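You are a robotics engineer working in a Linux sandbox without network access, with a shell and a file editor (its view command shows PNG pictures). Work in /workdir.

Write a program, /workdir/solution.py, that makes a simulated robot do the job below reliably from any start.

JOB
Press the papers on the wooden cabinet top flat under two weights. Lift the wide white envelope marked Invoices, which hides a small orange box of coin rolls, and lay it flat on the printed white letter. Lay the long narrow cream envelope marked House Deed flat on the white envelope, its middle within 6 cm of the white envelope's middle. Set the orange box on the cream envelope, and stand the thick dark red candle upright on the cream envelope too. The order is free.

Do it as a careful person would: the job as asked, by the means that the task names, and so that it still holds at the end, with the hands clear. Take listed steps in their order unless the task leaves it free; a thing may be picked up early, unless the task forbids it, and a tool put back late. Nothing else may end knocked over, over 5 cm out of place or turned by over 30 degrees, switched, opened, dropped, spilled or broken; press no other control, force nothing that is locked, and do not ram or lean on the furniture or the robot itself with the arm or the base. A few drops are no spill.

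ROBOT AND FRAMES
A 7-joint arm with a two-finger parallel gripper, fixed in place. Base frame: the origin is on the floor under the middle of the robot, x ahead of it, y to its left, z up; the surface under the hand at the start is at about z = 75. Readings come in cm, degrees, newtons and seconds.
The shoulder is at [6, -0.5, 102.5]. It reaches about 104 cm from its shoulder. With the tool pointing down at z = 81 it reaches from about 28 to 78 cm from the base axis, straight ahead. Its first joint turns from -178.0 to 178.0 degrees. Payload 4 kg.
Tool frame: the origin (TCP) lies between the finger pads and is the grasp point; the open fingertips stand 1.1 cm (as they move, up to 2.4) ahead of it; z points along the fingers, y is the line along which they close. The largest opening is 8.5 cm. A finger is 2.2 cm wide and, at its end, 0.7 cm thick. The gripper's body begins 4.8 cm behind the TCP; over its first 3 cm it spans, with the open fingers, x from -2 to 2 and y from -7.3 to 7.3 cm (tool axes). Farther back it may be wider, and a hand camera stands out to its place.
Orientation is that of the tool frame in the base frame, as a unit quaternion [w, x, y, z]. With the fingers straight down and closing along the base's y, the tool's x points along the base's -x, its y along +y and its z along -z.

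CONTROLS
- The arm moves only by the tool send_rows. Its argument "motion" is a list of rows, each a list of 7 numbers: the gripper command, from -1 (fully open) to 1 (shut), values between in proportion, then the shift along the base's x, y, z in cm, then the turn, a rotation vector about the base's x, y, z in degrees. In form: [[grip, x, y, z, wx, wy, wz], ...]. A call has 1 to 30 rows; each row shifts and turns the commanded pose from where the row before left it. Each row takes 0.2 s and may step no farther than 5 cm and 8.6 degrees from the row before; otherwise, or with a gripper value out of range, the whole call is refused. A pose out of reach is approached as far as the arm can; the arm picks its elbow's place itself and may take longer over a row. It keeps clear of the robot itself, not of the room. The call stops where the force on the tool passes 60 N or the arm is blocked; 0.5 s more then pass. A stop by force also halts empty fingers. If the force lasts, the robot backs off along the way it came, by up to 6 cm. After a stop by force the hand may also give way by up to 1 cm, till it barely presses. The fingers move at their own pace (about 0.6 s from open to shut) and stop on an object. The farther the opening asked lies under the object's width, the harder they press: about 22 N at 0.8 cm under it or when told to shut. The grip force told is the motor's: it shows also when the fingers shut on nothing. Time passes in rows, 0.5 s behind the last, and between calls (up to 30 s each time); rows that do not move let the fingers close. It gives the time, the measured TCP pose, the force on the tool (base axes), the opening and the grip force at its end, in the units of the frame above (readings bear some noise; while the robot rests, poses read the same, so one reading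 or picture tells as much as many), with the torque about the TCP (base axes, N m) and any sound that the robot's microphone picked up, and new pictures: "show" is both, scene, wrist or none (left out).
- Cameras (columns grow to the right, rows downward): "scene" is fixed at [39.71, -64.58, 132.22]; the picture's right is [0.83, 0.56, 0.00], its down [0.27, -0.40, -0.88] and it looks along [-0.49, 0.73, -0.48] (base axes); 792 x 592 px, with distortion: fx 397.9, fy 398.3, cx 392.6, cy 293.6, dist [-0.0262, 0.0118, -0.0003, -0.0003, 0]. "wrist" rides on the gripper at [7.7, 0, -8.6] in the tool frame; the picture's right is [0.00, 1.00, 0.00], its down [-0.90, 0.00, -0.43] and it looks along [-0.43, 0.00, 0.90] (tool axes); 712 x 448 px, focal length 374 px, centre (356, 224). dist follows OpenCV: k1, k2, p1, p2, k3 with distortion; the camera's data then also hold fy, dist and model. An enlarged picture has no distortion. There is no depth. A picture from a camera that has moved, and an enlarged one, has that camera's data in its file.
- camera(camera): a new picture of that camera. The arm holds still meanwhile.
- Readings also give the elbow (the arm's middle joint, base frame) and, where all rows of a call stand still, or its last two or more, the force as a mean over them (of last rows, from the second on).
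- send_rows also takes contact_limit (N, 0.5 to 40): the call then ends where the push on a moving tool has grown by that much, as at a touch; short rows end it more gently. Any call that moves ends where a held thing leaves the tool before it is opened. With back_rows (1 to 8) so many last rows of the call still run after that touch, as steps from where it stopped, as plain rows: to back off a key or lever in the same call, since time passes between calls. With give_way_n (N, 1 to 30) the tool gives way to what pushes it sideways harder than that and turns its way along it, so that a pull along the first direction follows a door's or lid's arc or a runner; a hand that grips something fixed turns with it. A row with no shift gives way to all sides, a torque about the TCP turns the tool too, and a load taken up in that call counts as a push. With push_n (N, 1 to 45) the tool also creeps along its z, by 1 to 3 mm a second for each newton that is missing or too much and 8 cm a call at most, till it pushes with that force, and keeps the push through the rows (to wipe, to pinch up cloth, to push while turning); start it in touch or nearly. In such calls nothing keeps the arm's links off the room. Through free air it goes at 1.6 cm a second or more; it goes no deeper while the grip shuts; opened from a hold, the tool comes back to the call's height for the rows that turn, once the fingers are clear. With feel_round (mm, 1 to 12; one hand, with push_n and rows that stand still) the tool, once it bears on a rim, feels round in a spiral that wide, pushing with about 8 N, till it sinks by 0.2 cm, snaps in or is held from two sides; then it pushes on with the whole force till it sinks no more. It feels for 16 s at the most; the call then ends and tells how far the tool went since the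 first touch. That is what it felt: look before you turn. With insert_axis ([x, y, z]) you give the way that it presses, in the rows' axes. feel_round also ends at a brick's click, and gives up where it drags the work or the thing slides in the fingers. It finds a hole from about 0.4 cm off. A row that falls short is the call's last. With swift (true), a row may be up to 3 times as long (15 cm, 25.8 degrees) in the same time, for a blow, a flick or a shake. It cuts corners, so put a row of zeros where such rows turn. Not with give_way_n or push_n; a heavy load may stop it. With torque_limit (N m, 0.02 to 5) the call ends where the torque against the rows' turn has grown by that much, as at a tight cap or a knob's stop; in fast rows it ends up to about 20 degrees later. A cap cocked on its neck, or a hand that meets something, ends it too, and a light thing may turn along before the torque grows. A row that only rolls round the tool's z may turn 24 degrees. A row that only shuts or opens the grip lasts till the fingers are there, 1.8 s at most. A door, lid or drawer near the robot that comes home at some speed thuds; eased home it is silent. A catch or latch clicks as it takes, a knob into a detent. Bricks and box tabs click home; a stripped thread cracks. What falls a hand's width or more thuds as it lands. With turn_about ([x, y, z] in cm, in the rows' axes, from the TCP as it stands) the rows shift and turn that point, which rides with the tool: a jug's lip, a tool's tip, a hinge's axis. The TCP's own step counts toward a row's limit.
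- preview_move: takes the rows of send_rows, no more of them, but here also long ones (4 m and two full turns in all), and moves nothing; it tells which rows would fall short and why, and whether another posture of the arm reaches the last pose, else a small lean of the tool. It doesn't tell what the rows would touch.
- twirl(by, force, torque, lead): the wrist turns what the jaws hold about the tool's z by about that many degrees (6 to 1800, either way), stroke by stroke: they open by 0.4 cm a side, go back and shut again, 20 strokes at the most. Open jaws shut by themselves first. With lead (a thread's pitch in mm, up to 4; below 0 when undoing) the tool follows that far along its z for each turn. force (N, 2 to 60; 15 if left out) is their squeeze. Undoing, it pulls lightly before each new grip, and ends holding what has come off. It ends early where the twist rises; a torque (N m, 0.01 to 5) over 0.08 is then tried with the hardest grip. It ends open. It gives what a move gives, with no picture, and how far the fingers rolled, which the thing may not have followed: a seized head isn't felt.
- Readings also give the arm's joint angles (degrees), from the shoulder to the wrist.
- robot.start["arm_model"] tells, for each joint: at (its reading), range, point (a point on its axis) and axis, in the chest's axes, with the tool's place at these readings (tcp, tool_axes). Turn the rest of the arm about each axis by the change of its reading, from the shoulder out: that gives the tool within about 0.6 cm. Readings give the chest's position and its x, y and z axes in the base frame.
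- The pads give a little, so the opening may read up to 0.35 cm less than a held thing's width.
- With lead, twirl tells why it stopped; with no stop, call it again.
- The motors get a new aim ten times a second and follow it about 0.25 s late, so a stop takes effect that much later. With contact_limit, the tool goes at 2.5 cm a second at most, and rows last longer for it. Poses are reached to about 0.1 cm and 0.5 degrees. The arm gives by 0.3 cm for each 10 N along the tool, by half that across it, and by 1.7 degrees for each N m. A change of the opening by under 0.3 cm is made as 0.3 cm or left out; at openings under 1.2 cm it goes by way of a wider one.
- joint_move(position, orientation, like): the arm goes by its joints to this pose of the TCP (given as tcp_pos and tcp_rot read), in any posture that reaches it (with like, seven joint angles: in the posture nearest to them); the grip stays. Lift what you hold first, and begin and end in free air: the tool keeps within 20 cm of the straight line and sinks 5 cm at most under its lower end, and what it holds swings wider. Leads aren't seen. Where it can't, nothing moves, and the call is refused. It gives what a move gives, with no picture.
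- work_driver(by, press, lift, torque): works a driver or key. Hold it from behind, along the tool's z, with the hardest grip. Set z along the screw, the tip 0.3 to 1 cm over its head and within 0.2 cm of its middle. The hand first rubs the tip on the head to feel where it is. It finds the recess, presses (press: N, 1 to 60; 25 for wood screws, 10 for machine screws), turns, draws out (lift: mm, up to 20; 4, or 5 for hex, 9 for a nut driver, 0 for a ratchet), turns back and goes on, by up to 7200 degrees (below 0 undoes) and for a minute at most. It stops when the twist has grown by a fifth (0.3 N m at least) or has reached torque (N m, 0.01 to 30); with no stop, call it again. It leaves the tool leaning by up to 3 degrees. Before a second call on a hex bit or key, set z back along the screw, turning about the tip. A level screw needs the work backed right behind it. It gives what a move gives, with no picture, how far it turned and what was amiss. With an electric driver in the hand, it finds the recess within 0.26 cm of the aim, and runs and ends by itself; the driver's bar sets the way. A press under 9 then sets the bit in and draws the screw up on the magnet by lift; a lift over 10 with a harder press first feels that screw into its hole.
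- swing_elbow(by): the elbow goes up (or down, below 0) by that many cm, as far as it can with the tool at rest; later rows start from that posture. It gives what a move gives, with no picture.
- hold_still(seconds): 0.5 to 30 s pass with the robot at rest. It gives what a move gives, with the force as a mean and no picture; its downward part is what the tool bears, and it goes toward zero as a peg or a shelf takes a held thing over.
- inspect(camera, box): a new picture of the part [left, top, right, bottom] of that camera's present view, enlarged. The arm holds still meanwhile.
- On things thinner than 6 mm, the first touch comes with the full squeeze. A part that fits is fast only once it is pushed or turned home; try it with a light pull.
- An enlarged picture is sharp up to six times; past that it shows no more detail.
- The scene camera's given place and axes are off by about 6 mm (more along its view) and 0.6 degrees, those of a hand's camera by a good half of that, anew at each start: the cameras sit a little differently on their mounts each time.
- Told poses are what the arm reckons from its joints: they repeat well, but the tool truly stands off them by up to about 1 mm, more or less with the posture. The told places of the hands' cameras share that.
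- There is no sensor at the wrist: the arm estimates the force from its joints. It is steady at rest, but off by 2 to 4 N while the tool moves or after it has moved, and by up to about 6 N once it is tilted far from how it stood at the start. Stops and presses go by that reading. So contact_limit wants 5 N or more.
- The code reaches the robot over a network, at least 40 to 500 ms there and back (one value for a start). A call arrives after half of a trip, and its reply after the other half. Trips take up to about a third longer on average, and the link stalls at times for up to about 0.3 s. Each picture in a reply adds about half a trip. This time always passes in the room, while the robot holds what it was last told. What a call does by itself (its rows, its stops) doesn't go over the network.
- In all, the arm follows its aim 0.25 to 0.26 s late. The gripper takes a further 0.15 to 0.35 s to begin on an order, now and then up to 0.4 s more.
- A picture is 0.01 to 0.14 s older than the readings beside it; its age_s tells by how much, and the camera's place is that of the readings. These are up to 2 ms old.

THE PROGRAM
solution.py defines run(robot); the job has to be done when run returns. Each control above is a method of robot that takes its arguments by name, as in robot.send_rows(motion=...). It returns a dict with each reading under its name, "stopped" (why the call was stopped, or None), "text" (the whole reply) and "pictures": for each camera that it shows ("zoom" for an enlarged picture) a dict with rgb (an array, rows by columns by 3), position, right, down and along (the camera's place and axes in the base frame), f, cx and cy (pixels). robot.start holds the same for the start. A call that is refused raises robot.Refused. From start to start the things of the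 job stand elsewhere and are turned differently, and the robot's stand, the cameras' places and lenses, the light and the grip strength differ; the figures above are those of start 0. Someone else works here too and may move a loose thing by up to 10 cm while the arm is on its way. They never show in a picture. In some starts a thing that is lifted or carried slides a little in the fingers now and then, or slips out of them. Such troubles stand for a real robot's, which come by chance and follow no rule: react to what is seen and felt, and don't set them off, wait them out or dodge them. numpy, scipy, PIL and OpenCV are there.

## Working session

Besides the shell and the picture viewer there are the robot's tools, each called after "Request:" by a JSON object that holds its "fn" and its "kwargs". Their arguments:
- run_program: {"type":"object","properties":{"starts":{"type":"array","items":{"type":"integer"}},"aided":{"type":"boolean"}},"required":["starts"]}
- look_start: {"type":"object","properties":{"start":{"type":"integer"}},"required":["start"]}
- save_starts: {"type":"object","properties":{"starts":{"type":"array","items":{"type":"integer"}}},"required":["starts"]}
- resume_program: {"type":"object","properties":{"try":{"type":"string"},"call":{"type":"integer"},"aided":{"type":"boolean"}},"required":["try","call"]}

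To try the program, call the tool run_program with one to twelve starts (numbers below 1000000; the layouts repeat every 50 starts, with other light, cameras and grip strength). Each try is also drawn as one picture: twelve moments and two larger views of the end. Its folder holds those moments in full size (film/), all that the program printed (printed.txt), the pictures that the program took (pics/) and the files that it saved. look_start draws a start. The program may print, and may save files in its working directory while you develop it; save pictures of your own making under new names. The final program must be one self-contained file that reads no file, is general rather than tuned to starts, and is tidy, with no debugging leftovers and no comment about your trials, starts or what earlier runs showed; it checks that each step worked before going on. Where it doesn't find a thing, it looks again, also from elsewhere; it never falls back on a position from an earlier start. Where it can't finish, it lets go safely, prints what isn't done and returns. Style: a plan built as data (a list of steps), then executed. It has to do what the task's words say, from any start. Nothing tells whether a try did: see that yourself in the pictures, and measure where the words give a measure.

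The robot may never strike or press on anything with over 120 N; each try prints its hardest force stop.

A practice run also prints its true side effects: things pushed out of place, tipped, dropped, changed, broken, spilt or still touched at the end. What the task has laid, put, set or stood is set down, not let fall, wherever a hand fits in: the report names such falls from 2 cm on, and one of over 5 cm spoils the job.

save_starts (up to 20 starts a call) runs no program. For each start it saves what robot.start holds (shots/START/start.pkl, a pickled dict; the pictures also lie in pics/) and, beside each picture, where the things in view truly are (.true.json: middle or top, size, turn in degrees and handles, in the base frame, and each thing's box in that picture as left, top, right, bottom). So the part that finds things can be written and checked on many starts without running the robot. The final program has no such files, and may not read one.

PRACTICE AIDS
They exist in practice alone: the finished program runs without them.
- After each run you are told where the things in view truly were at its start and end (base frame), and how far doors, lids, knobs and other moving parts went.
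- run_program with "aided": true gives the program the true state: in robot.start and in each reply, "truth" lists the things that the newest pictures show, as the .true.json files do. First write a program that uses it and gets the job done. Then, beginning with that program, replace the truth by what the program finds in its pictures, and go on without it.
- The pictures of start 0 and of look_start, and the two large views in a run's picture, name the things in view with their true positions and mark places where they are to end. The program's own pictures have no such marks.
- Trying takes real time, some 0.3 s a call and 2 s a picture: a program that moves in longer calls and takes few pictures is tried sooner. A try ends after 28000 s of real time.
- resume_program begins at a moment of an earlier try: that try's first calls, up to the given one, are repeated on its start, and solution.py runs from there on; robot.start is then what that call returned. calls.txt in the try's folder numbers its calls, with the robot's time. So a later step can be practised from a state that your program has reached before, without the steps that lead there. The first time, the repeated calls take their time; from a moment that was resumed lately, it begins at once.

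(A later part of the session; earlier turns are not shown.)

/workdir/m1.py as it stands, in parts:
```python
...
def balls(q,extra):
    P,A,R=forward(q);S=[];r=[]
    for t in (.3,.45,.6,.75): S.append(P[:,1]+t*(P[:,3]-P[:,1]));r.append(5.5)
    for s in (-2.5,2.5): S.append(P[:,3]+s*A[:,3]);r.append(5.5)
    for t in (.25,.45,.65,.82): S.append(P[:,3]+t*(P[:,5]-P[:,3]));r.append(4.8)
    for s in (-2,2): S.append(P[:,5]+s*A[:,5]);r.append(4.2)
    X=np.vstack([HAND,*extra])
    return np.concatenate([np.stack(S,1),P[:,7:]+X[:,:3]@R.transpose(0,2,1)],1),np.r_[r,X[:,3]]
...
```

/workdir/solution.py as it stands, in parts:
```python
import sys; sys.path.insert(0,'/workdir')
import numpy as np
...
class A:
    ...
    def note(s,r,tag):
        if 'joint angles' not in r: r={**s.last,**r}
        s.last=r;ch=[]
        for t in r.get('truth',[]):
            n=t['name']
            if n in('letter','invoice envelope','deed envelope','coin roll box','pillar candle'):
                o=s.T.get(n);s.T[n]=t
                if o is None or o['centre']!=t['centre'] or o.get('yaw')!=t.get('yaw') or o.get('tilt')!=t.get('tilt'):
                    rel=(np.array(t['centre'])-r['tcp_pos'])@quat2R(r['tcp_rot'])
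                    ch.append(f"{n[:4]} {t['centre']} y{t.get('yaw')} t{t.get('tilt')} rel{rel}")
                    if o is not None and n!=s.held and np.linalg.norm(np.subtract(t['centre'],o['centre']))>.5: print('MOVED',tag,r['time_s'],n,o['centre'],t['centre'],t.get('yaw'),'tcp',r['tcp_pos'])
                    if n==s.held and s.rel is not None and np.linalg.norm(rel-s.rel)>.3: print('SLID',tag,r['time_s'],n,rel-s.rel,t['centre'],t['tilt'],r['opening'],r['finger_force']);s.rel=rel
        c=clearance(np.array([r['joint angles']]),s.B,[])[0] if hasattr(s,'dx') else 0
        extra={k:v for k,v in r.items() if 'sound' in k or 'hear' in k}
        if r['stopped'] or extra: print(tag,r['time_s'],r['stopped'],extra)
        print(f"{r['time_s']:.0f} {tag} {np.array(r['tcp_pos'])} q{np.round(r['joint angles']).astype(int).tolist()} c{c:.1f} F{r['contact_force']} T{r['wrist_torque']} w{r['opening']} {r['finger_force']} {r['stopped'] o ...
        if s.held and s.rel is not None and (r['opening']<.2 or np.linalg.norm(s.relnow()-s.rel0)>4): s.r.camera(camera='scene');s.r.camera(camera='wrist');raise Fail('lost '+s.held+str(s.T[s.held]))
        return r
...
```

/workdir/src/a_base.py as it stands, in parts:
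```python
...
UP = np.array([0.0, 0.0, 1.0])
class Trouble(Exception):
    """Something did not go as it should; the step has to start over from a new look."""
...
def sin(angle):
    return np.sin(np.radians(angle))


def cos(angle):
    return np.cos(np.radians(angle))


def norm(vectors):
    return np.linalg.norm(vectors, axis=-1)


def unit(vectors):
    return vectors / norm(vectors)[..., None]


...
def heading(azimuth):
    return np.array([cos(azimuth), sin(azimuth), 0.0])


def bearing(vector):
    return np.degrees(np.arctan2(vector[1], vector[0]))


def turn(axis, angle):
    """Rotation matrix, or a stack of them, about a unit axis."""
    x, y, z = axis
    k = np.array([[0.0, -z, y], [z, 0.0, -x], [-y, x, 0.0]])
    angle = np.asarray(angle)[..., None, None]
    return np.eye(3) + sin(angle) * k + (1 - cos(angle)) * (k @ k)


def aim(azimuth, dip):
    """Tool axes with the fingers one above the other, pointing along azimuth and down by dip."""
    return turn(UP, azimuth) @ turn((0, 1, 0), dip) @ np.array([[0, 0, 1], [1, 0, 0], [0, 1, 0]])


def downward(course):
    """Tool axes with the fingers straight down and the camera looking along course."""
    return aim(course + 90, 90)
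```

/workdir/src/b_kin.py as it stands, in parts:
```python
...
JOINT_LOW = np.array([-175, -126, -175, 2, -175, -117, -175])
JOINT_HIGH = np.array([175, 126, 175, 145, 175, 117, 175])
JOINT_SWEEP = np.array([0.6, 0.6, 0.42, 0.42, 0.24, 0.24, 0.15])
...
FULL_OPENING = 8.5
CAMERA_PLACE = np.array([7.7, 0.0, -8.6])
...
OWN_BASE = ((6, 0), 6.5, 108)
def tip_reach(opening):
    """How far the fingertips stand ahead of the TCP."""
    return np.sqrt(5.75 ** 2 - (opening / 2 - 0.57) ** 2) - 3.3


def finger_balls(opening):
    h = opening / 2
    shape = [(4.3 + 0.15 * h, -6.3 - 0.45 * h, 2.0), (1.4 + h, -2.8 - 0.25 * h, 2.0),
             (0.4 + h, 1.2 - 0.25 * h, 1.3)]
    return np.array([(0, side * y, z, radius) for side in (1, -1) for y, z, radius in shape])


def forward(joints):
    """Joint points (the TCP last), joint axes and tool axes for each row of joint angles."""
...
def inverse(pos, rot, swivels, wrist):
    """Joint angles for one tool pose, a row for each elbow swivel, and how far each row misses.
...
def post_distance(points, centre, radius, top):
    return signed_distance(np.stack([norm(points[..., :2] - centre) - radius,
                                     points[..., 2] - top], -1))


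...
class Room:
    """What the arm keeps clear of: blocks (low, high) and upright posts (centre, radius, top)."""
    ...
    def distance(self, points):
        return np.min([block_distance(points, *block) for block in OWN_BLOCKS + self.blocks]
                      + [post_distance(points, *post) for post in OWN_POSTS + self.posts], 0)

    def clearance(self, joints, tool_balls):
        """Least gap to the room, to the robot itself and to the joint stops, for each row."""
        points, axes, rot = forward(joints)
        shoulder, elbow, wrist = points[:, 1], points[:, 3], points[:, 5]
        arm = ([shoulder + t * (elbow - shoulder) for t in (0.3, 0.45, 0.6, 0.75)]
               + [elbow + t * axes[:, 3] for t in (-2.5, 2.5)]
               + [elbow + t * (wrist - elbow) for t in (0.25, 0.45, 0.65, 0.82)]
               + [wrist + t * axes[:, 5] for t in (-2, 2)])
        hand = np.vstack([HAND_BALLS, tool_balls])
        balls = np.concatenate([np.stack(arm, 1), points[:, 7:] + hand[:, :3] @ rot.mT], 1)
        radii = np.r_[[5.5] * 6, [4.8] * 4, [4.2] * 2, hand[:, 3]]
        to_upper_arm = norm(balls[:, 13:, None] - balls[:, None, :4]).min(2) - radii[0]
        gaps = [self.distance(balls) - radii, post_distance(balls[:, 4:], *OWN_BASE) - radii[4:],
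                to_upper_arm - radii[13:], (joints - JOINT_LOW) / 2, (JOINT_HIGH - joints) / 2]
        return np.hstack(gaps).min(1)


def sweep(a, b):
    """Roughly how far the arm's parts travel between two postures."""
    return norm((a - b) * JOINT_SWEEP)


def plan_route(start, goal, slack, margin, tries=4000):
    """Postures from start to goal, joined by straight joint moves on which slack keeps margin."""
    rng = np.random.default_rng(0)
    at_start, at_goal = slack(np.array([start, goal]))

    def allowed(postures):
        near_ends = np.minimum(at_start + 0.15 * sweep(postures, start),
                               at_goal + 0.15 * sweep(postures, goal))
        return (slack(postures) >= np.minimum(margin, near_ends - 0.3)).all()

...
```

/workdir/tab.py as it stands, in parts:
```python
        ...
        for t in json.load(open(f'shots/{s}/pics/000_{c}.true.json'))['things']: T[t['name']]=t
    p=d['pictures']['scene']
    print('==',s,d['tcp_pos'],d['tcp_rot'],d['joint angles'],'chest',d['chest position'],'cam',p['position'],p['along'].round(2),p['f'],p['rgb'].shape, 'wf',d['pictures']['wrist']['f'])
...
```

```bash
cd /workdir/src && python3 - <<'E'
s=open('b_kin.py').read()
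s=s.replace('''    def clearance(self, joints, tool_balls):
        """Least gap to the room, to the robot itself and to the joint stops, for each row."""''','''    def gaps(self, joints, tool_balls):
        """Gaps to the room, to the robot itself and to the joint stops, a row for each posture."""''')
s=s.replace('''        gaps = [self.distance(balls) - radii, post_distance(balls[:, 4:], *OWN_BASE) - radii[4:],
                to_upper_arm - radii[13:], (joints - JOINT_LOW) / 2, (JOINT_HIGH - joints) / 2]
        return np.hstack(gaps).min(1)
''','''        to_base = post_distance(balls[:, 4:], *OWN_BASE)
        return np.hstack([self.distance(balls) - radii, to_base - radii[4:],
                          to_upper_arm - radii[13:], joints - JOINT_LOW, JOINT_HIGH - joints])
''')
s=s.replace('''        near_ends = np.minimum(at_start + 0.15 * sweep(postures, start),
                               at_goal + 0.15 * sweep(postures, goal))
''','''        near_ends = np.minimum(at_start + 0.12 * sweep(postures, start)[:, None],
                               at_goal + 0.12 * sweep(postures, goal)[:, None])
''')
open('b_kin.py','w').write(s)
E
cat > d_arm.py <<'E'
# ---------------------------------------------------------------- the arm

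class Arm:
    """The robot's controls in terms of poses and openings."""

    def __init__(self, robot):
        self.robot = robot
        self.state = robot.start
        self.asked_opening = FULL_OPENING

    def call(self, control, **arguments):
        reply = getattr(self.robot, control)(**arguments)
        self.state = {**self.state, **reply}
        return reply

    @property
    def pos(self):
        return np.array(self.state["tcp_pos"])

    @property
    def rot(self):
        return Rotation.from_quat(np.roll(self.state["tcp_rot"], -1)).as_matrix()

    @property
    def joints(self):
        return np.array(self.state["joint angles"], float)

    @property
    def opening(self):
        return self.state["opening"]

    def follow(self, waypoints, step=2.0, turn_step=5.0, rest=1, touch=None):
        """Go straight through (position, axes, opening) waypoints; tell whether it got there."""
        rows, pos, rot, opening = [], self.pos, self.rot, self.asked_opening
        for next_pos, next_rot, next_opening in waypoints:
            twist = Rotation.from_matrix(next_rot @ rot.T).as_rotvec(degrees=True)
            count = int(max(norm(next_pos - pos) / step, norm(twist) / turn_step)) + 1
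            for width in np.linspace(opening, next_opening, count + 1)[1:]:
                grip = 1 - 2 * width / FULL_OPENING
                rows.append([grip, *(next_pos - pos) / count, *twist / count])
            pos, rot, opening = next_pos, next_rot, next_opening
        rows += [[rows[-1][0], 0, 0, 0, 0, 0, 0]] * rest
        self.asked_opening = opening
        options = {"contact_limit": touch} if touch else {}
        for first in range(0, len(rows), 30):
            motion = np.array(rows[first:first + 30], float).tolist()
            if self.call("send_rows", motion=motion, show="none", **options)["stopped"]:
                return False
        return bool(norm(self.pos - pos) < 1.5)

    def move(self, waypoints, **options):
        if not self.follow(waypoints, **options):
            raise Trouble(self.state["stopped"] or "the arm fell short")

    def set_opening(self, opening):
        self.move([(self.pos, self.rot, opening)], rest=3)

    def swing(self, posture, splits=2):
        """Go to a posture on a straight line in joint space."""
        count = int(abs((posture - self.joints) * JOINT_SWEEP).max() / 25) + 1
        for between in np.linspace(self.joints, posture, count + 1)[1:]:
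            points, _, rot = forward(between[None])
            quaternion = np.roll(Rotation.from_matrix(rot[0]).as_quat(), 1)
            try:
                self.call("joint_move", position=points[0, 7].tolist(),
                          orientation=quaternion.tolist(), like=between.tolist())
            except self.robot.Refused as refusal:
                if not splits:
                    raise Trouble(str(refusal)) from refusal
                self.swing((self.joints + between) / 2, splits - 1)
                self.swing(between, splits - 1)
            if self.state["stopped"]:
                raise Trouble(self.state["stopped"])


E
cat a_base.py b_kin.py d_arm.py > ../k1.py; cd ..; cat > collect.py <<'E'
import sys; sys.path.insert(0,'/workdir')
import pickle
from k1 import *
np.set_printoptions(precision=1,suppress=True,linewidth=200)
NAMES=('letter','invoice envelope','deed envelope','coin roll box','pillar candle')
def gaze(eye,target,course=0):
    d=unit(target-eye);y=heading(course+90);y=unit(y-d*(y@d));z=turn(y,14)@d;rot=np.c_[np.cross(y,z),y,z]
    return eye-rot@CAMERA_PLACE,rot
def ftip(F,phi,th,w,g=None):
    R=aim(phi,th);return F-R@[0,-w/2,tip_reach(w)],R,w if g is None else g
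class A(Arm):
    def __init__(s,robot):
        super().__init__(robot);s.T={};s.data=[];s.held=None;s.rel=None;s.tag='';s.note(robot.start)
    def call(s,c,**k):
        r=super().call(c,**k);s.note(r);return r
    def note(s,r):
        for t in r.get('truth',[]):
            n=t['name']
            if n in NAMES:
                o=s.T.get(n);s.T[n]=t;rel=(np.array(t['centre'])-s.pos)@s.rot
                if o is not None and n!=s.held and norm(np.subtract(t['centre'],o['centre']))>.8: print('MOVED',s.tag,s.state['time_s'],n,o['centre'],t['centre'],o.get('yaw'),t.get('yaw'),'tcp',s.pos)
                if n==s.held and s.rel is not None and norm(rel-s.rel)>.35: print('SLID',s.tag,s.state['time_s'],n,rel-s.rel,t['centre'],t['tilt'],s.opening,s.state['finger_force']);s.rel=rel
        if r.get('stopped') and s.tag!='set': print('STOP',s.tag,r['stopped'])
    def C(s,n): return np.array(s.T[n]['centre'])
    def hold(s,n): s.held=n;s.rel=(s.C(n)-s.pos)@s.rot;s.rel0=s.rel
    def check(s):
        if s.opening<.2 or norm((s.C(s.held)-s.pos)@s.rot-s.rel0)>3.2: s.snap('lost');s.call('camera',camera='scene');raise Trouble('lost '+str(s.T[s.held]))
    def snap(s,tag):
        r=s.call('camera',camera='wrist');p=dict(r['pictures']['wrist']);p['rgb']=cv2.imencode('.png',p['rgb'])[1]
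        s.data.append(dict(tag=tag,pic=p,truth=dict(s.T),seen=[t['name'] for t in r['truth']],pos=s.pos,rot=s.rot,opening=s.opening))
    def room(s,extra=(),candle=True):
        o=s.o
        B=[(o+a,o+b) for a,b in [([24.5,-200,0],[90,200,75]),([42,-200,126],[90,200,200]),([42.4,-200,0],[90,-18,200]),([46,-200,0],[90,200,102]),([-60,35,0],[-24,200,140]),([39,33,0],[56,57,80]),([30,62,0],[50,86,80.6]),*extra]]
        return Room(B,[(s.C('pillar candle')[:2],3.8,98.5)] if candle and 'pillar candle' in s.T else [])
    def best(s,R,p,rot,wr,balls,q0=None):
        psi=np.arange(-90,91,10.);out=[];q0=s.joints if q0 is None else q0
        for fl in wr:
            q,e=inverse(p,rot,psi,fl);g=R.gaps(q,balls).min(1);sc=np.minimum(g,4.5)-abs(psi)*.01-abs(q[:,2])*.02-100*(e>.1)-.003*norm(q-q0);k=sc.argmax();out.append((sc[k],g[k]-100*(e[k]>.1),q[k]))
        return max(out,key=lambda t:t[0])[1:]
    def travel(s,p,rot,wr=(1,),need=None):
        R=s.room([([23,17,0],[60,86,81.5])]);balls=finger_balls(s.opening);g,q=s.best(R,p,rot,wr,balls)
        if need and g<need: print('skip',s.tag,p,round(g,1));return False
        for v in plan_route(s.joints,q,lambda q:R.gaps(q,balls),2.5)[1:]: s.swing(v)
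        return True
    def look(s,tag,t,offs):
        s.tag=tag
        for off in offs:
            if s.travel(*gaze(t+off[:3],t,off[3]),need=2.5): s.snap(tag)
def pinch(a,name,off,phi,d0,lift,t,wr):
    n=heading(phi);E=a.C(name)+off;a.tag='pinch'
    p,R,g=ftip(E-6*n+5*UP,phi,20,5);a.travel(p,R,wr);a.set_opening(5);a.snap('pre '+name)
    a.move([ftip(E-2*n-.7*UP,phi,8,5)],touch=12);a.snap('pre2 '+name)
    if norm(a.C(name)+off-E)>.5: raise Trouble('moved')
    a.held=name;a.rel=None
    a.move([ftip(E+d0*n-.7*UP,phi,8,5)],step=1,touch=12)
    a.move([ftip(E+d0*n+lift*UP,phi,6,5),ftip(E+d0*n+lift*UP,phi,6,t+1)],step=.5)
    a.move([ftip(E+d0*n+lift*UP,phi,6,t,0)],rest=3);a.hold(name);print('pinched',a.rel,a.opening)
    return E+d0*n+lift*UP
def lay(a,far,phi,L,depth,th,t,under):
    n=heading(phi);a.tag='lay'
    F=far+(L-depth)*(-n*cos(th)+UP*sin(th))
    a.move([ftip(F+.4*UP,phi,th,t,0)],step=1,turn_step=3);a.rel=None
    a.move([ftip(F+.2*UP,phi,th,2)],rest=2)
    way=[];e1=np.degrees(np.arcsin((under+1.3+depth*sin(30)-far[2])/L))
    for u in np.linspace(0,1,9)[1:]:
        e=th+(e1-th)*u;tt=th+(30-th)*min(1,1.5*u);N=far+L*(-n*cos(e)+UP*sin(e))
        F=N+depth*(n*cos(tt)-UP*sin(tt));way.append(ftip(F,phi,tt,2+4*min(1,2*u)))
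    a.move(way)
    F[2]=under+1.0
    a.move([ftip(F-1.0*n,phi,42,6)],step=.5,turn_step=2.5)
    a.move([ftip(F-(depth+1.5)*n,phi,42,6)],step=.5)
    a.move([ftip(F-(depth+2.5)*n+8*UP,phi,42,6)]);a.snap('laid');a.held=None;a.set_opening(8.5)
def carry(a,p,rot,wr,cargo,com,extra):
    R=a.room(extra);balls=np.vstack([finger_balls(.6),cargo]);g,b=a.best(R,p,rot,wr,balls);a.tag='carry'
    def slack(q):
        P,_,rot=forward(q);c=P[:,7]+rot@com
        return np.c_[R.gaps(q,balls),c[:,0]-a.o[0]-25,(np.degrees(np.arcsin(rot[:,2,1].clip(-1,1)))-55)/2]
    for v in plan_route(a.joints,b,slack,2.2)[1:]: a.swing(v);a.check()
def run(robot):
    a=A(robot)
    try: run2(a)
    except Trouble as e: print('FAIL',a.tag,e);a.snap('fail')
    pickle.dump(a.data,open('data.pkl','wb'))
def run2(a):
    a.o=np.zeros(3);C=a.C;a.tag='survey'
    for eye,t,c in (((14,48,118),(38,62,80),15),((14,30,120),(38,32,78),-20),((14,10,120),(38,4,75),0)):
        a.travel(*gaze(np.array(eye,float),np.array(t,float),c));a.snap('survey')
    o=a.o=np.r_[C('letter')[:2]-[33.5,5],0]
    two=[(-12,0,40,0),(-18,14,36,-25)]
    a.look('invoice',(C('invoice envelope')+C('letter'))/2,two)
    F=pinch(a,'invoice envelope',[0,-10.75,-.3],90,3.8,1.4,.7,(1,-1))
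    a.tag='lift';a.move([ftip(F+2.5*UP,90,3,.7,0)],step=1);a.check();a.snap('held invoice')
    far=C('letter')+10.75*heading(90)-[.5,1,0];far[2]=75.05
    a.tag='carry';a.move([ftip(np.array([far[0],far[1]-18.2+5,F[2]+2]),90,3,.7,0)]);a.check()
    lay(a,far,90,21.5,3.8,16,.7,75)
    a.look('invoice2',C('invoice envelope'),two)
    a.look('deed',C('deed envelope'),[(-16,-14,34,0),(-22,-4,30,0),(-14,-26,34,20)])
    off=np.array([-5.25,-10,-.3]);al=10
    F=pinch(a,'deed envelope',off,al,2.7,1.0,.6,(-1,))
    a.tag='lift';a.move([ftip(F+4*UP,al,3,.6,0)],step=1);a.check();a.snap('held deed')
    deed=np.array([(x,0,z,1.5) for x in np.linspace(-2,22,7) for z in (0,5,10.3)])
    carry(a,o+[36,-3,85],aim(55,12),(-1,),deed,np.array([10,0,5]),[([26.5,24.5,0],[36.5,31.5,80])]);a.snap('held deed')
    be=50;I=C('invoice envelope');Ep=I+turn(UP,be-al)@off-[.7,1.2,0];Ep[2]=75.75
    lay(a,Ep+10.6*heading(be),be,10.6,2.7,24,.6,75.7)
    a.look('deed2',C('deed envelope'),two)
    D=C('deed envelope');dy=a.T['deed envelope']['yaw'];u=heading(dy)*np.sign(heading(dy)[1]);dy=bearing(u)
    nb='coin roll box';a.look('box',C(nb),[(-18,10,30,-25),(-10,0,30,0)])
    for attempt in range(3):
        B=C(nb);by=a.T[nb]['yaw']%180-90;a.tag='box'
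        a.move([(B+10*UP,downward(by),8.5)]);a.snap('box10')
        if norm(B-C(nb))>.5: continue
        a.move([(B+5*UP,downward(by),8.5)]);a.snap('box5')
        if norm(B-C(nb))>.5: a.move([(B+10*UP,downward(by),8.5)]);continue
        a.follow([(B+.5*UP,downward(by),8.5)],step=1,touch=8);a.snap('box0')
        if norm(B-C(nb))>.5: a.move([(B+10*UP,downward(by),8.5)]);continue
        a.set_opening(0);a.hold(nb);a.tag='lift'
        a.move([(B+4*UP,downward(by),0)],step=1);a.snap('boxheld')
        if C(nb)[2]>B[2]+2: break
        a.held=None;a.set_opening(8.5);a.move([(B+10*UP,downward(by),8.5)])
    G=D-5*u;G[2]=B[2]+4;a.tag='carry'
    a.move([(G,downward(dy-180),0)]);a.snap('boxheld');a.check()
    G[2]=76.3+3-.3;a.rel=None;a.tag='set';a.follow([(G,downward(dy-180),0)],step=.5,touch=6)
    a.set_opening(8.5);a.move([(G+12*UP,downward(dy-180),8.5)]);a.snap('boxset');a.held=None
    nk='pillar candle';a.look('candle',C(nk)+5*UP,[(-18,0,26,0),(-14,-14,30,30),(-10,-4,32,-30)]);R=downward(-60)
    for attempt in range(3):
        K=C(nk);a.tag='candle';a.travel(K+20*UP,R);a.snap('candle20')
        if norm(K-C(nk))>.5: continue
        a.move([(K+14.5*UP,R,8.5)]);a.snap('candle14')
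        if norm(K-C(nk))>.5: a.move([(K+20*UP,R,8.5)]);continue
        a.follow([(K+8.5*UP,R,8.5)],step=1,touch=8);a.snap('candle8')
        if norm(K-C(nk))>.5: a.move([(K+20*UP,R,8.5)]);continue
        a.set_opening(0);a.hold(nk);a.tag='lift'
        a.move([(K+11.5*UP,R,0)],step=1);a.snap('candleheld')
        if C(nk)[2]>K[2]+1.5: break
        a.held=None;a.set_opening(8.5);a.move([(K+20*UP,R,8.5)])
    G=D+5.5*u;G[2]=K[2]+11.5;a.tag='carry'
    a.move([(G,R,0)]);a.snap('candleheld');a.check()
    G[2]=K[2]+8.5+1.3-.3;a.rel=None;a.tag='set';a.follow([(G,R,0)],step=.5,touch=6)
    a.set_opening(8.5);a.move([(G+10*UP,R,8.5)]);a.snap('candleset');a.held=None
    a.look('end',D+8*UP,[(-16,0,36,0),(-16,14,32,-30),(-16,-14,32,30)]);print('DONE',a.state['time_s'])
E
cp collect.py solution.py
```

```text
(no output)
```

Request:
{"fn": "run_program", "kwargs": {"starts": [4,14], "aided": true}}

```text
start 4: the program ran to its end; ended at 286 s after 124 calls; force stops 0; side effects: none; picture: runs/011_start4/film.png
truly, at the start (base frame, cm): invoice envelope middle [46.5, 18.0, 80.3], turned 0.0 degrees; letter middle [48.5, -5.0, 75.0], its own corners [[42.7, -16.5, 75.0], [56.6, -15.0, 75.0], [54.3, 6.5, 75.0], [40.4, 5.0, 75.0]], 100% lying open; deed envelope middle [52.5, 63.0, 80.9], turned 90.0 degrees; pillar candle middle [46.0, 40.7, 86.2], turned -139.0 degrees; framed lake photo middle [69.5, -7.2, 88.3], turned -97.0 degrees; pale blue award panel middle [68.1, -22.4, 87.7], turned -100.0 degrees; small framed photo middle [67.0, 26.7, 86.2], turned -85.0 degrees
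truly, at the end (base frame, cm): invoice envelope middle [47.9, -4.5, 75.4], turned 0.0 degrees; letter middle [48.4, -4.7, 75.0], its own corners [[42.5, -16.1, 75.0], [56.4, -14.8, 75.0], [54.3, 6.7, 75.0], [40.4, 5.4, 75.0]], 100% lying open; deed envelope middle [47.3, -5.1, 76.0], turned 141.0 degrees; coin roll box middle [46.5, 18.0, 77.5], turned 90.0 degrees; pillar candle middle [46.0, 40.7, 86.2], turned -139.0 degrees; framed lake photo middle [69.5, -7.2, 88.3], turned -97.0 degrees; pale blue award panel middle [68.1, -22.4, 87.7], turned -100.0 degrees; small framed photo middle [67.0, 26.7, 86.2], turned -85.0 degrees
truly, parts that move: chair backrest turns from 0 (shut) to 25 (open) degrees: -0 at the start, -0 to -0 on the way, -0 at the end; hutch fourth door turns from 0 (shut) to 95 (open) degrees: 0 at the start, 0 to 0 on the way, 0 at the end; lateral file upper drawer slides from 0 (shut) to 360 (open) mm: 0 at the start, 0 to 0 on the way, 0 at the end
pinched [-0.   0.1  9.7] 0.72
pinched [9.  0.1 6.7] 0.6
SLID carry 220.4 deed envelope [ 0.7 -0.  -1.2] [48.4, 66.7, 99.5] 20 0.6 21.4
FAIL deed2 the arm finds no free way

start 14: the program ran to its end; ended at 107 s after 53 calls; force stops 0; side effects: none; picture: runs/011_start14/film.png
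truly, at the start (base frame, cm): invoice envelope middle [31.5, 18.0, 80.3], turned 0.0 degrees; letter middle [33.5, -5.0, 75.0], its own corners [[27.7, -16.5, 75.0], [41.6, -15.0, 75.0], [39.3, 6.5, 75.0], [25.4, 5.0, 75.0]], 100% lying open; deed envelope middle [37.5, 63.0, 80.9], turned 90.0 degrees; pillar candle middle [30.6, 42.8, 86.2], turned -136.0 degrees; black award plaque middle [48.5, 38.9, 86.2], turned -92.0 degrees
truly, at the end (base frame, cm): invoice envelope middle [32.9, -5.0, 75.4], turned 0.0 degrees; letter middle [33.4, -4.8, 75.0], its own corners [[27.5, -16.3, 75.0], [41.4, -14.9, 75.0], [39.3, 6.6, 75.0], [25.4, 5.2, 75.0]], 100% lying open; deed envelope middle [37.5, 63.0, 80.9], turned 90.0 degrees; coin roll box middle [31.5, 18.0, 77.5], turned 90.0 degrees; pillar candle middle [30.6, 42.8, 86.2], turned -136.0 degrees; pale blue award panel middle [53.1, -22.4, 87.7], turned -100.0 degrees; framed lake photo middle [54.5, -7.2, 88.3], turned -97.0 degrees
truly, parts that move: hutch third door turns from 0 (shut) to 95 (open) degrees: 0 at the start, 0 to 0 on the way, 0 at the end; hutch fourth door turns from 0 (shut) to 95 (open) degrees: 0 at the start, 0 to 0 on the way, 0 at the end; lateral file upper drawer slides from 0 (shut) to 360 (open) mm: 0 at the start, 0 to 0 on the way, 0 at the end
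pinched [0.  0.1 9.6] 0.73
FAIL invoice2 the arm finds no free way
```

```bash
cd /workdir && tail -3 runs/011_start14/calls.txt; tail -3 runs/011_start4/calls.txt; python3 - <<'E'
import pickle,numpy as np
for s in (4,14):
    d=pickle.load(open(f'runs/011_start{s}/data.pkl','rb'));print([(x['tag'],x['pos'].round().tolist()) for x in d])
E
ls runs/011_start14
```

```text
51 99.8 s camera
52 101.7 s send_rows
53 107.4 s camera
122 277.2 s joint_move
123 277.6 s camera
124 285.4 s camera
[('survey', [23.0, 52.0, 113.0]), ('survey', [25.0, 31.0, 114.0]), ('survey', [26.0, 8.0, 114.0]), ('invoice', [44.0, 6.0, 109.0]), ('invoice', [38.0, 15.0, 108.0]), ('pre invoice envelope', [46.0, 0.0, 88.0]), ('pre2 invoice envelope', [47.0, 4.0, 82.0]), ('held invoice', [47.0, 9.0, 84.0]), ('laid', [48.0, -19.0, 88.0]), ('invoice2', [44.0, -4.0, 107.0]), ('invoice2', [39.0, 2.0, 106.0]), ('deed', [45.0, 53.0, 109.0]), ('deed', [41.0, 60.0, 106.0]), ('deed', [46.0, 44.0, 110.0]), ('pre deed envelope', [40.0, 52.0, 89.0]), ('pre2 deed envelope', [44.0, 52.0, 83.0]), ('held deed', [47.0, 53.0, 86.0]), ('held deed', [51.0, -13.0, 85.0]), ('laid', [48.0, -18.0, 88.0]), ('deed2', [43.0, -5.0, 108.0]), ('fail', [43.0, -5.0, 108.0])]
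[('survey', [23.0, 52.0, 113.0]), ('survey', [25.0, 31.0, 114.0]), ('survey', [26.0, 8.0, 114.0]), ('invoice', [29.0, 4.0, 109.0]), ('invoice', [25.0, 16.0, 108.0]), ('pre invoice envelope', [32.0, 0.0, 88.0]), ('pre2 invoice envelope', [32.0, 3.0, 82.0]), ('held invoice', [31.0, 9.0, 84.0]), ('laid', [33.0, -19.0, 88.0]), ('fail', [33.0, -19.0, 88.0])]
calls.txt
data.pkl
film
film.png
pics
printed.txt
solution.py
```

```bash
cd /workdir/src && python3 - <<'E'
s=open('b_kin.py').read()
i=s.index('def plan_route')
s=s[:i]+'''def plan_route(start, goal, slack, margin, tries=1500):
    """Postures from start to goal, joined by straight joint moves on which slack keeps margin.

    slack gives a row of gaps for each posture; near the ends a gap may be as small as it is there.
    """
    rng = np.random.default_rng(0)
    at_start, at_goal = slack(np.array([start, goal]))

    def allowed(postures):
        near_ends = np.minimum(at_start + 0.1 * sweep(postures, start)[:, None],
                               at_goal + 0.1 * sweep(postures, goal)[:, None])
        return (slack(postures) >= np.minimum(margin, near_ends - 0.5)).all(1)

    def line(a, b):
        return np.linspace(a, b, int(sweep(a, b) / 1.5) + 2)

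    def grow(tree, wish):
        """Extend the tree towards wish as far as the way is free; give the branch that ends there."""
        branch = tree[sweep(np.array([b[-1] for b in tree]), wish).argmin()]
        steps = line(branch[-1], wish)[1:]
        steps = list(steps[np.logical_and.accumulate(allowed(steps))])
        tree += [branch + steps[:n] for n in range(len(steps), 0, -4)]
        return branch + steps

    def connect():
        trees = [[[start]], [[goal]]]
        for i in range(tries):
            spread = (12 + i / 40) / np.maximum(JOINT_SWEEP, 0.3)
            wish = start + (goal - start) * rng.random() + rng.normal(size=7) * spread
            branch = grow(trees[i % 2], wish)
            facing = grow(trees[1 - i % 2], branch[-1])
            if sweep(facing[-1], branch[-1]) < 1e-6:
                return np.array(branch + facing[::-1])[::-1 if i % 2 else 1]
        raise Trouble("the arm finds no free way")

    if allowed(line(start, goal)).all():
        return [goal]
    path = connect()
    for _ in range(500):
        i, j = np.sort(rng.choice(len(path), 2, replace=False))
        straighter = np.where(rng.random(7) < rng.uniform(0.2, 1.3),
                              np.linspace(path[i], path[j], j - i + 1), path[i:j + 1])
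        if allowed(straighter).all():
            path[i:j + 1] = straighter
    kept = [0]
    while kept[-1] < len(path) - 1:
        ahead = (j for j in range(len(path) - 1, kept[-1] + 1, -1)
                 if allowed(line(path[kept[-1]], path[j])).all())
        kept.append(next(ahead, kept[-1] + 1))
    return list(path[kept[1:]])


'''
open('b_kin.py','w').write(s)
E
cat a_base.py b_kin.py d_arm.py > ../k1.py; cd ..; sed -i 's/,2.5)\[1:\]: s.swing/,2.5): s.swing/; s/,2.2)\[1:\]: a.swing/,2.2): a.swing/' collect.py; cat > t2.py <<'E'
from k1 import *
from collect import gaze,ftip
import time
np.set_printoptions(precision=1,suppress=True,linewidth=200)
def room(o,K,ex):
    B=[(o+a,o+b) for a,b in [([24.5,-200,0],[90,200,75]),([42,-200,126],[90,200,200]),([42.4,-200,0],[90,-18,200]),([46,-200,0],[90,200,102]),([-60,35,0],[-24,200,140]),([39,33,0],[56,57,80]),([26.5,24.5,0],[36.5,31.5,80]),([30,62,0],[50,86,80.6]),*ex]]
    return Room(B,[((o+K)[:2],3.8,98.5)])
deed=np.array([(x,0,z,1.5) for x in np.linspace(-2,22,7) for z in (0,5,10.3)])
def best(R,p,rot,wr,balls,q0):
    psi=np.arange(-90,91,10.);out=[]
    for fl in wr:
        q,e=inverse(p,rot,psi,fl);g=R.gaps(q,balls).min(1);sc=np.minimum(g,4.5)-abs(psi)*.01-abs(q[:,2])*.02-100*(e>.1)-.003*norm(q-q0);k=sc.argmax();out.append((sc[k],g[k]-100*(e[k]>.1),q[k]))
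    return max(out,key=lambda t:t[0])[1:]
for o in [(0,0),(0,-10),(5,-5),(15,-10)]:
    K=(30,48);o3=np.array([*o,0.]);R=room(o3,np.array([*K,0]),[([23,17,0],[60,86,81.5])]);fb=finger_balls(8.5)
    V=lambda *a:o3+a
    G=lambda t,off:gaze(t+off[:3],t,off[3])
    seq=[('look',G(V(32,16,78),(-12,0,40,0)),(1,)),('look',G(V(32,16,78),(-18,14,36,-25)),(1,)),('pre',ftip(V(31.5,11,85),90,20,5)[:2],(1,-1)),('=',ftip(V(33,-11,84),90,42,6)[:2],None),('look',G(V(33,5,75),(-12,0,40,0)),(1,)),
      ('look',G(V(37.5,73,81),(-16,-14,34,0)),(1,)),('pre',ftip(V(26.3,62,85.6),10,20,5)[:2],(-1,)),('=',ftip(V(32.6,63,85.6),10,3,.6)[:2],None),('carry',(V(36,-3,85),aim(55,12)),(-1,)),('=',ftip(V(33,-8,84),50,42,6)[:2],None),('look',G(V(33,5,76),(-12,0,40,0)),(1,)),('look',G(V(33,5,76),(-18,14,36,-25)),(1,))]
    q=np.array([4,1,-14,86,0,93,162.])
    for tag,(p,rot),wr in seq:
        if tag=='=': g,q=best(R,p,rot,(np.sign(q[5]),),fb,q);continue
        if tag=='carry':
            R2=room(o3,np.array([*K,0]),[]);balls=np.vstack([finger_balls(.6),deed]);g,b=best(R2,p,rot,wr,balls,q)
            def slack(q):
                P,_,rot=forward(q);com=P[:,7]+rot@[10,0,5]
                return np.c_[R2.gaps(q,balls),com[:,0]-o[0]-25,(np.degrees(np.arcsin(rot[:,2,1].clip(-1,1)))-55)/2]
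        else: g,b=best(R,p,rot,wr,fb,q);slack=lambda q:R.gaps(q,fb)
        t=time.time()
        try: path=[q]+plan_route(q,b,slack,2.3);print(o,tag,round(g,1),b.round(),round(time.time()-t,1),len(path),round(sum(sweep(u,v) for u,v in zip(path,path[1:]))),round(sweep(q,b)))
        except Trouble: print(o,tag,round(g,1),q.round(),b.round(),'FAIL',time.time()-t)
        q=b
E
python3 t2.py
```

```text
(0, 0) look 4.5 [ 37.  -7.   4. 104.   2.  81. 147.] 0.0 2 23 23
(0, 0) look 7.1 [ 11.  16. -78.  98.  28.  93.  60.] 1.0 3 43 43
(0, 0) pre 4.7 [-46.  50. -12. 130. -49.  63. -97.] 1.4 5 61 59
(0, 0) look 7.9 [ 45. -13.  29. 112.   7.  76. 162.] 2.4 5 82 79
(0, 0) look 6.3 [ 70.  35.  -0.  55.   2.  68. 117.] 4.7 7 93 43
(0, 0) pre 1.5 [  99.   61.    0.   78. -103.  -75.  133.] 0.0 2 50 50
(0, 0) carry 1.1 [-65.  62.   0. 130. 118. -72. 101.] 11.4 11 131 112
(0, 0) look 7.9 [ 44. -13.  28. 111.   7.  78. 162.] 3.2 9 100 84
(0, 0) look 3.8 [ 62.  -9.   4. 115.  19.  80.  90.] 0.0 2 19 19
(0, -10) look 4.6 [ 16. -14.   5. 108.   2.  82. 168.] 0.0 2 17 17
(0, -10) look 4.8 [105. -10.  36. 110.  23.  87.  79.] 0.0 2 57 57
(0, -10) pre 4.7 [-49.  50.   0. 118. -39.  79. -98.] 3.3 6 113 105
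(0, -10) look 5.3 [ -58.   46.    0.   92.  -23.   85. -110.] [-108.  -37.  -44.  114.  -27.   93. -112.] FAIL 7.49793815612793
(0, -10) look 4.5 [-108.  -37.  -44.  114.  -27.   93. -112.] [ 52.  23. -21.  76.  12.  60. 113.] FAIL 8.408379077911377
(0, -10) pre 1.5 [ 93.  55. -12. 100. -95. -81. 116.] 0.0 2 54 54
(0, -10) carry 1.1 [-71.  61.   0. 113. 127. -81.  86.] 11.2 13 131 114
(0, -10) look 5.8 [ 58. -21.  51. 110.  17.  81. 169.] 2.1 8 100 99
(0, -10) look 5.8 [ 46. -22.   6. 123.  21.  79. 107.] 0.0 2 23 23
(5, -5) look 5.2 [ 83.  -6.  57. 100.   6.  81. 153.] 1.3 3 56 56
(5, -5) look 5.3 [-14.   9. -83. 101.  25.  87.  79.] 1.1 4 84 84
(5, -5) pre 4.7 [-38.  50.   0. 118. -49.  78. -99.] 1.0 3 56 56
(5, -5) look 8.2 [ -50.   45.    0.   95.  -29.   82. -114.] [-109.  -42.  -52.  109.  -35.   97. -120.] FAIL 8.63713812828064
(5, -5) look 6.3 [-109.  -42.  -52.  109.  -35.   97. -120.] [ 63.  31.  -0.  62.  -0.  65. 124.] FAIL 9.886534690856934
(5, -5) pre 1.5 [ 95.  56.   0.  91. -97. -70. 125.] 0.0 2 49 49
(5, -5) carry 1.1 [ 91.  71.   0.  86. -83. -84. 113.] [-62.  61.   0. 118. 117. -79.  89.] FAIL 13.56445050239563
(5, -5) look 7.3 [ 75. -12.  65. 105.  12.  78. 167.] 1.9 7 102 101
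(5, -5) look 5.4 [ 45. -11.   4. 116.  20.  75. 106.] 0.0 2 33 33
(15, -10) look 7.2 [-29.  11. -47.  89.   9.  81. 162.] 0.0 2 25 25
(15, -10) look 5.8 [-15.   9. -65.  98.  28.  81.  97.] 0.0 2 16 16
(15, -10) pre 4.8 [-36.  56.   0.  95. 130. -88.  67.] 1.5 7 67 63
(15, -10) look 4.9 [-56.  18. -65.  92.  17.  78. 170.] 2.8 12 74 66
(15, -10) look 9.0 [ 51.  33.  -0.  58.  -5.  67. 137.] 1.3 4 72 72
(15, -10) pre 1.5 [ 83.  53.   0. 102. -84. -65. 117.] 0.0 2 47 47
(15, -10) carry 1.1 [-54.  63.   0. 100. 111. -84.  74.] 7.6 12 101 91
(15, -10) look 4.6 [-57.  18. -65.  90.  17.  80. 170.] 2.2 7 70 56
(15, -10) look 2.6 [ 21.  -3.   3. 110.  19.  66. 128.] 1.3 5 60 57
```

```bash
cd /workdir; cat > t3.py <<'E'
from k1 import *
from t2h import *
import time,sys
rng=np.random.default_rng(int(sys.argv[1]))
for o in [(0,0),(0,-5),(0,-10),(5,-5),(15,-10),(-3,-10),(10,0)]:
  for rep in range(3):
    K=(rng.uniform(27,36),rng.uniform(40,57));o3=np.array([*o,0.]);V=lambda *a:o3+a
    R2=room(o3,np.array([*K,0]),[]);balls=np.vstack([finger_balls(.6),deed]);q=np.array([90,60,0,80,-80,-80,120.])
    g0,q=best(R2,V(32.6,63,106),aim(10,5),(-1,),balls,q);g,b=best(R2,V(34.5,-3,86),aim(55,12),(-1,),balls,q)
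    def slack(q):
        P,_,rot=forward(q);com=P[:,7]+rot@[10,0,5]
        return np.c_[R2.gaps(q,balls),com[:,0]-o[0]-25,(np.degrees(np.arcsin(rot[:,2,1].clip(-1,1)))-55)/2]
    t=time.time()
    try:
        path=[q]+plan_route(q,b,slack,2.0);Q=np.vstack([np.linspace(u,v,20) for u,v in zip(path,path[1:])]);P,_,Rr=forward(Q)
        print(o,np.round(K),round(g0,1),round(g,1),round(time.time()-t,1),len(path),round(sum(sweep(u,v) for u,v in zip(path,path[1:]))),round(sweep(q,b)),P[:,7,2].max().round(),np.degrees(np.arccos(Rr[:,2,1])).max().round())
    except Trouble: print(o,np.round(K),round(g0,1),round(g,1),q.round(),b.round(),'FAIL',time.time()-t)
E
sed -n '1,/return max(out/p' t2.py > t2h.py; python3 t3.py 1
```

```text
(0, 0) [32. 56.] 2.8 2.6 13.4 10 134 112 119.0 25.0
(0, 0) [28. 56.] 2.4 2.6 12.7 10 134 112 119.0 25.0
(0, 0) [30. 47.] 2.8 2.6 12.9 10 134 112 119.0 25.0
(0, -5) [34. 47.] 2.8 2.6 9.3 9 124 113 118.0 31.0
(0, -5) [32. 40.] 2.8 2.6 11.9 9 121 113 118.0 31.0
(0, -5) [34. 49.] 2.8 2.6 8.8 6 124 113 117.0 31.0
(0, -10) [30. 53.] 2.8 2.5 10.8 9 136 114 119.0 28.0
(0, -10) [30. 48.] 2.8 2.5 8.5 12 128 114 119.0 29.0
(0, -10) [28. 47.] 2.8 2.5 12.1 11 131 114 119.0 27.0
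(5, -5) [29. 44.] 2.8 2.6 10.3 6 117 105 114.0 19.0
(5, -5) [34. 45.] 2.8 2.6 9.7 6 117 105 114.0 19.0
(5, -5) [31. 57.] 2.8 2.6 9.0 7 120 105 115.0 28.0
(15, -10) [36. 52.] 2.8 2.6 7.7 7 118 92 117.0 29.0
(15, -10) [32. 45.] 2.8 2.6 7.5 7 118 92 117.0 29.0
(15, -10) [28. 56.] 2.3 2.6 7.1 7 118 92 117.0 29.0
(-3, -10) [32. 42.] 2.8 -0.5 9.7 12 124 114 118.0 31.0
(-3, -10) [33. 53.] 2.8 -0.5 9.2 12 124 114 118.0 30.0
(-3, -10) [33. 56.] 2.8 -0.5 10.5 8 125 114 118.0 31.0
(10, 0) [27. 49.] 2.8 2.6 11.9 8 120 96 112.0 24.0
(10, 0) [31. 41.] 2.8 2.6 9.3 5 112 96 114.0 18.0
(10, 0) [33. 54.] 2.8 2.6 12.2 7 120 96 113.0 21.0
```

```bash
cd /workdir; python3 - <<'E'
s=open('collect.py').read()
s=s.replace("-abs(q[:,2])*.02-100*(e>.1)-.003*norm(q-q0);k=sc.argmax();out.append((sc[k],g[k]-100*(e[k]>.1),q[k]))","-abs(q[:,2])*.04-100*(e>.1)-100*(q[:,6]<-30)-.003*norm(q-q0);k=sc.argmax();out.append((sc[k],g[k]-100*(e[k]>.1)-100*(q[k,6]<-30),q[k]))")
s=s.replace("            if s.travel(*gaze(t+off[:3],t,off[3]),need=2.5): s.snap(tag)","            c=min(off[3],bearing(t+off[:3]+[5,0,0])-30)\n            if s.travel(*gaze(t+off[:3],t,c),need=2.5): s.snap(tag)")
s=s.replace("((14,10,120),(38,4,75),0)","((16,12,120),(38,4,75),-15)")
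s=s.replace("3.8,1.4,.7,(1,-1))","3.8,1.4,.7,(-1,))")
s=s.replace("a.check();a.snap('held deed')\n    deed","a.check();a.snap('held deed');a.move([ftip(F+24*UP,al,5,.6,0)],step=3);a.check()\n    deed")
s=s.replace("o+[36,-3,85]","o+[34.5,-3,86]").replace("slack,2.2)","slack,2.0)")
open('collect.py','w').write(s)
E
cp collect.py solution.py
```

```text
(no output)
```

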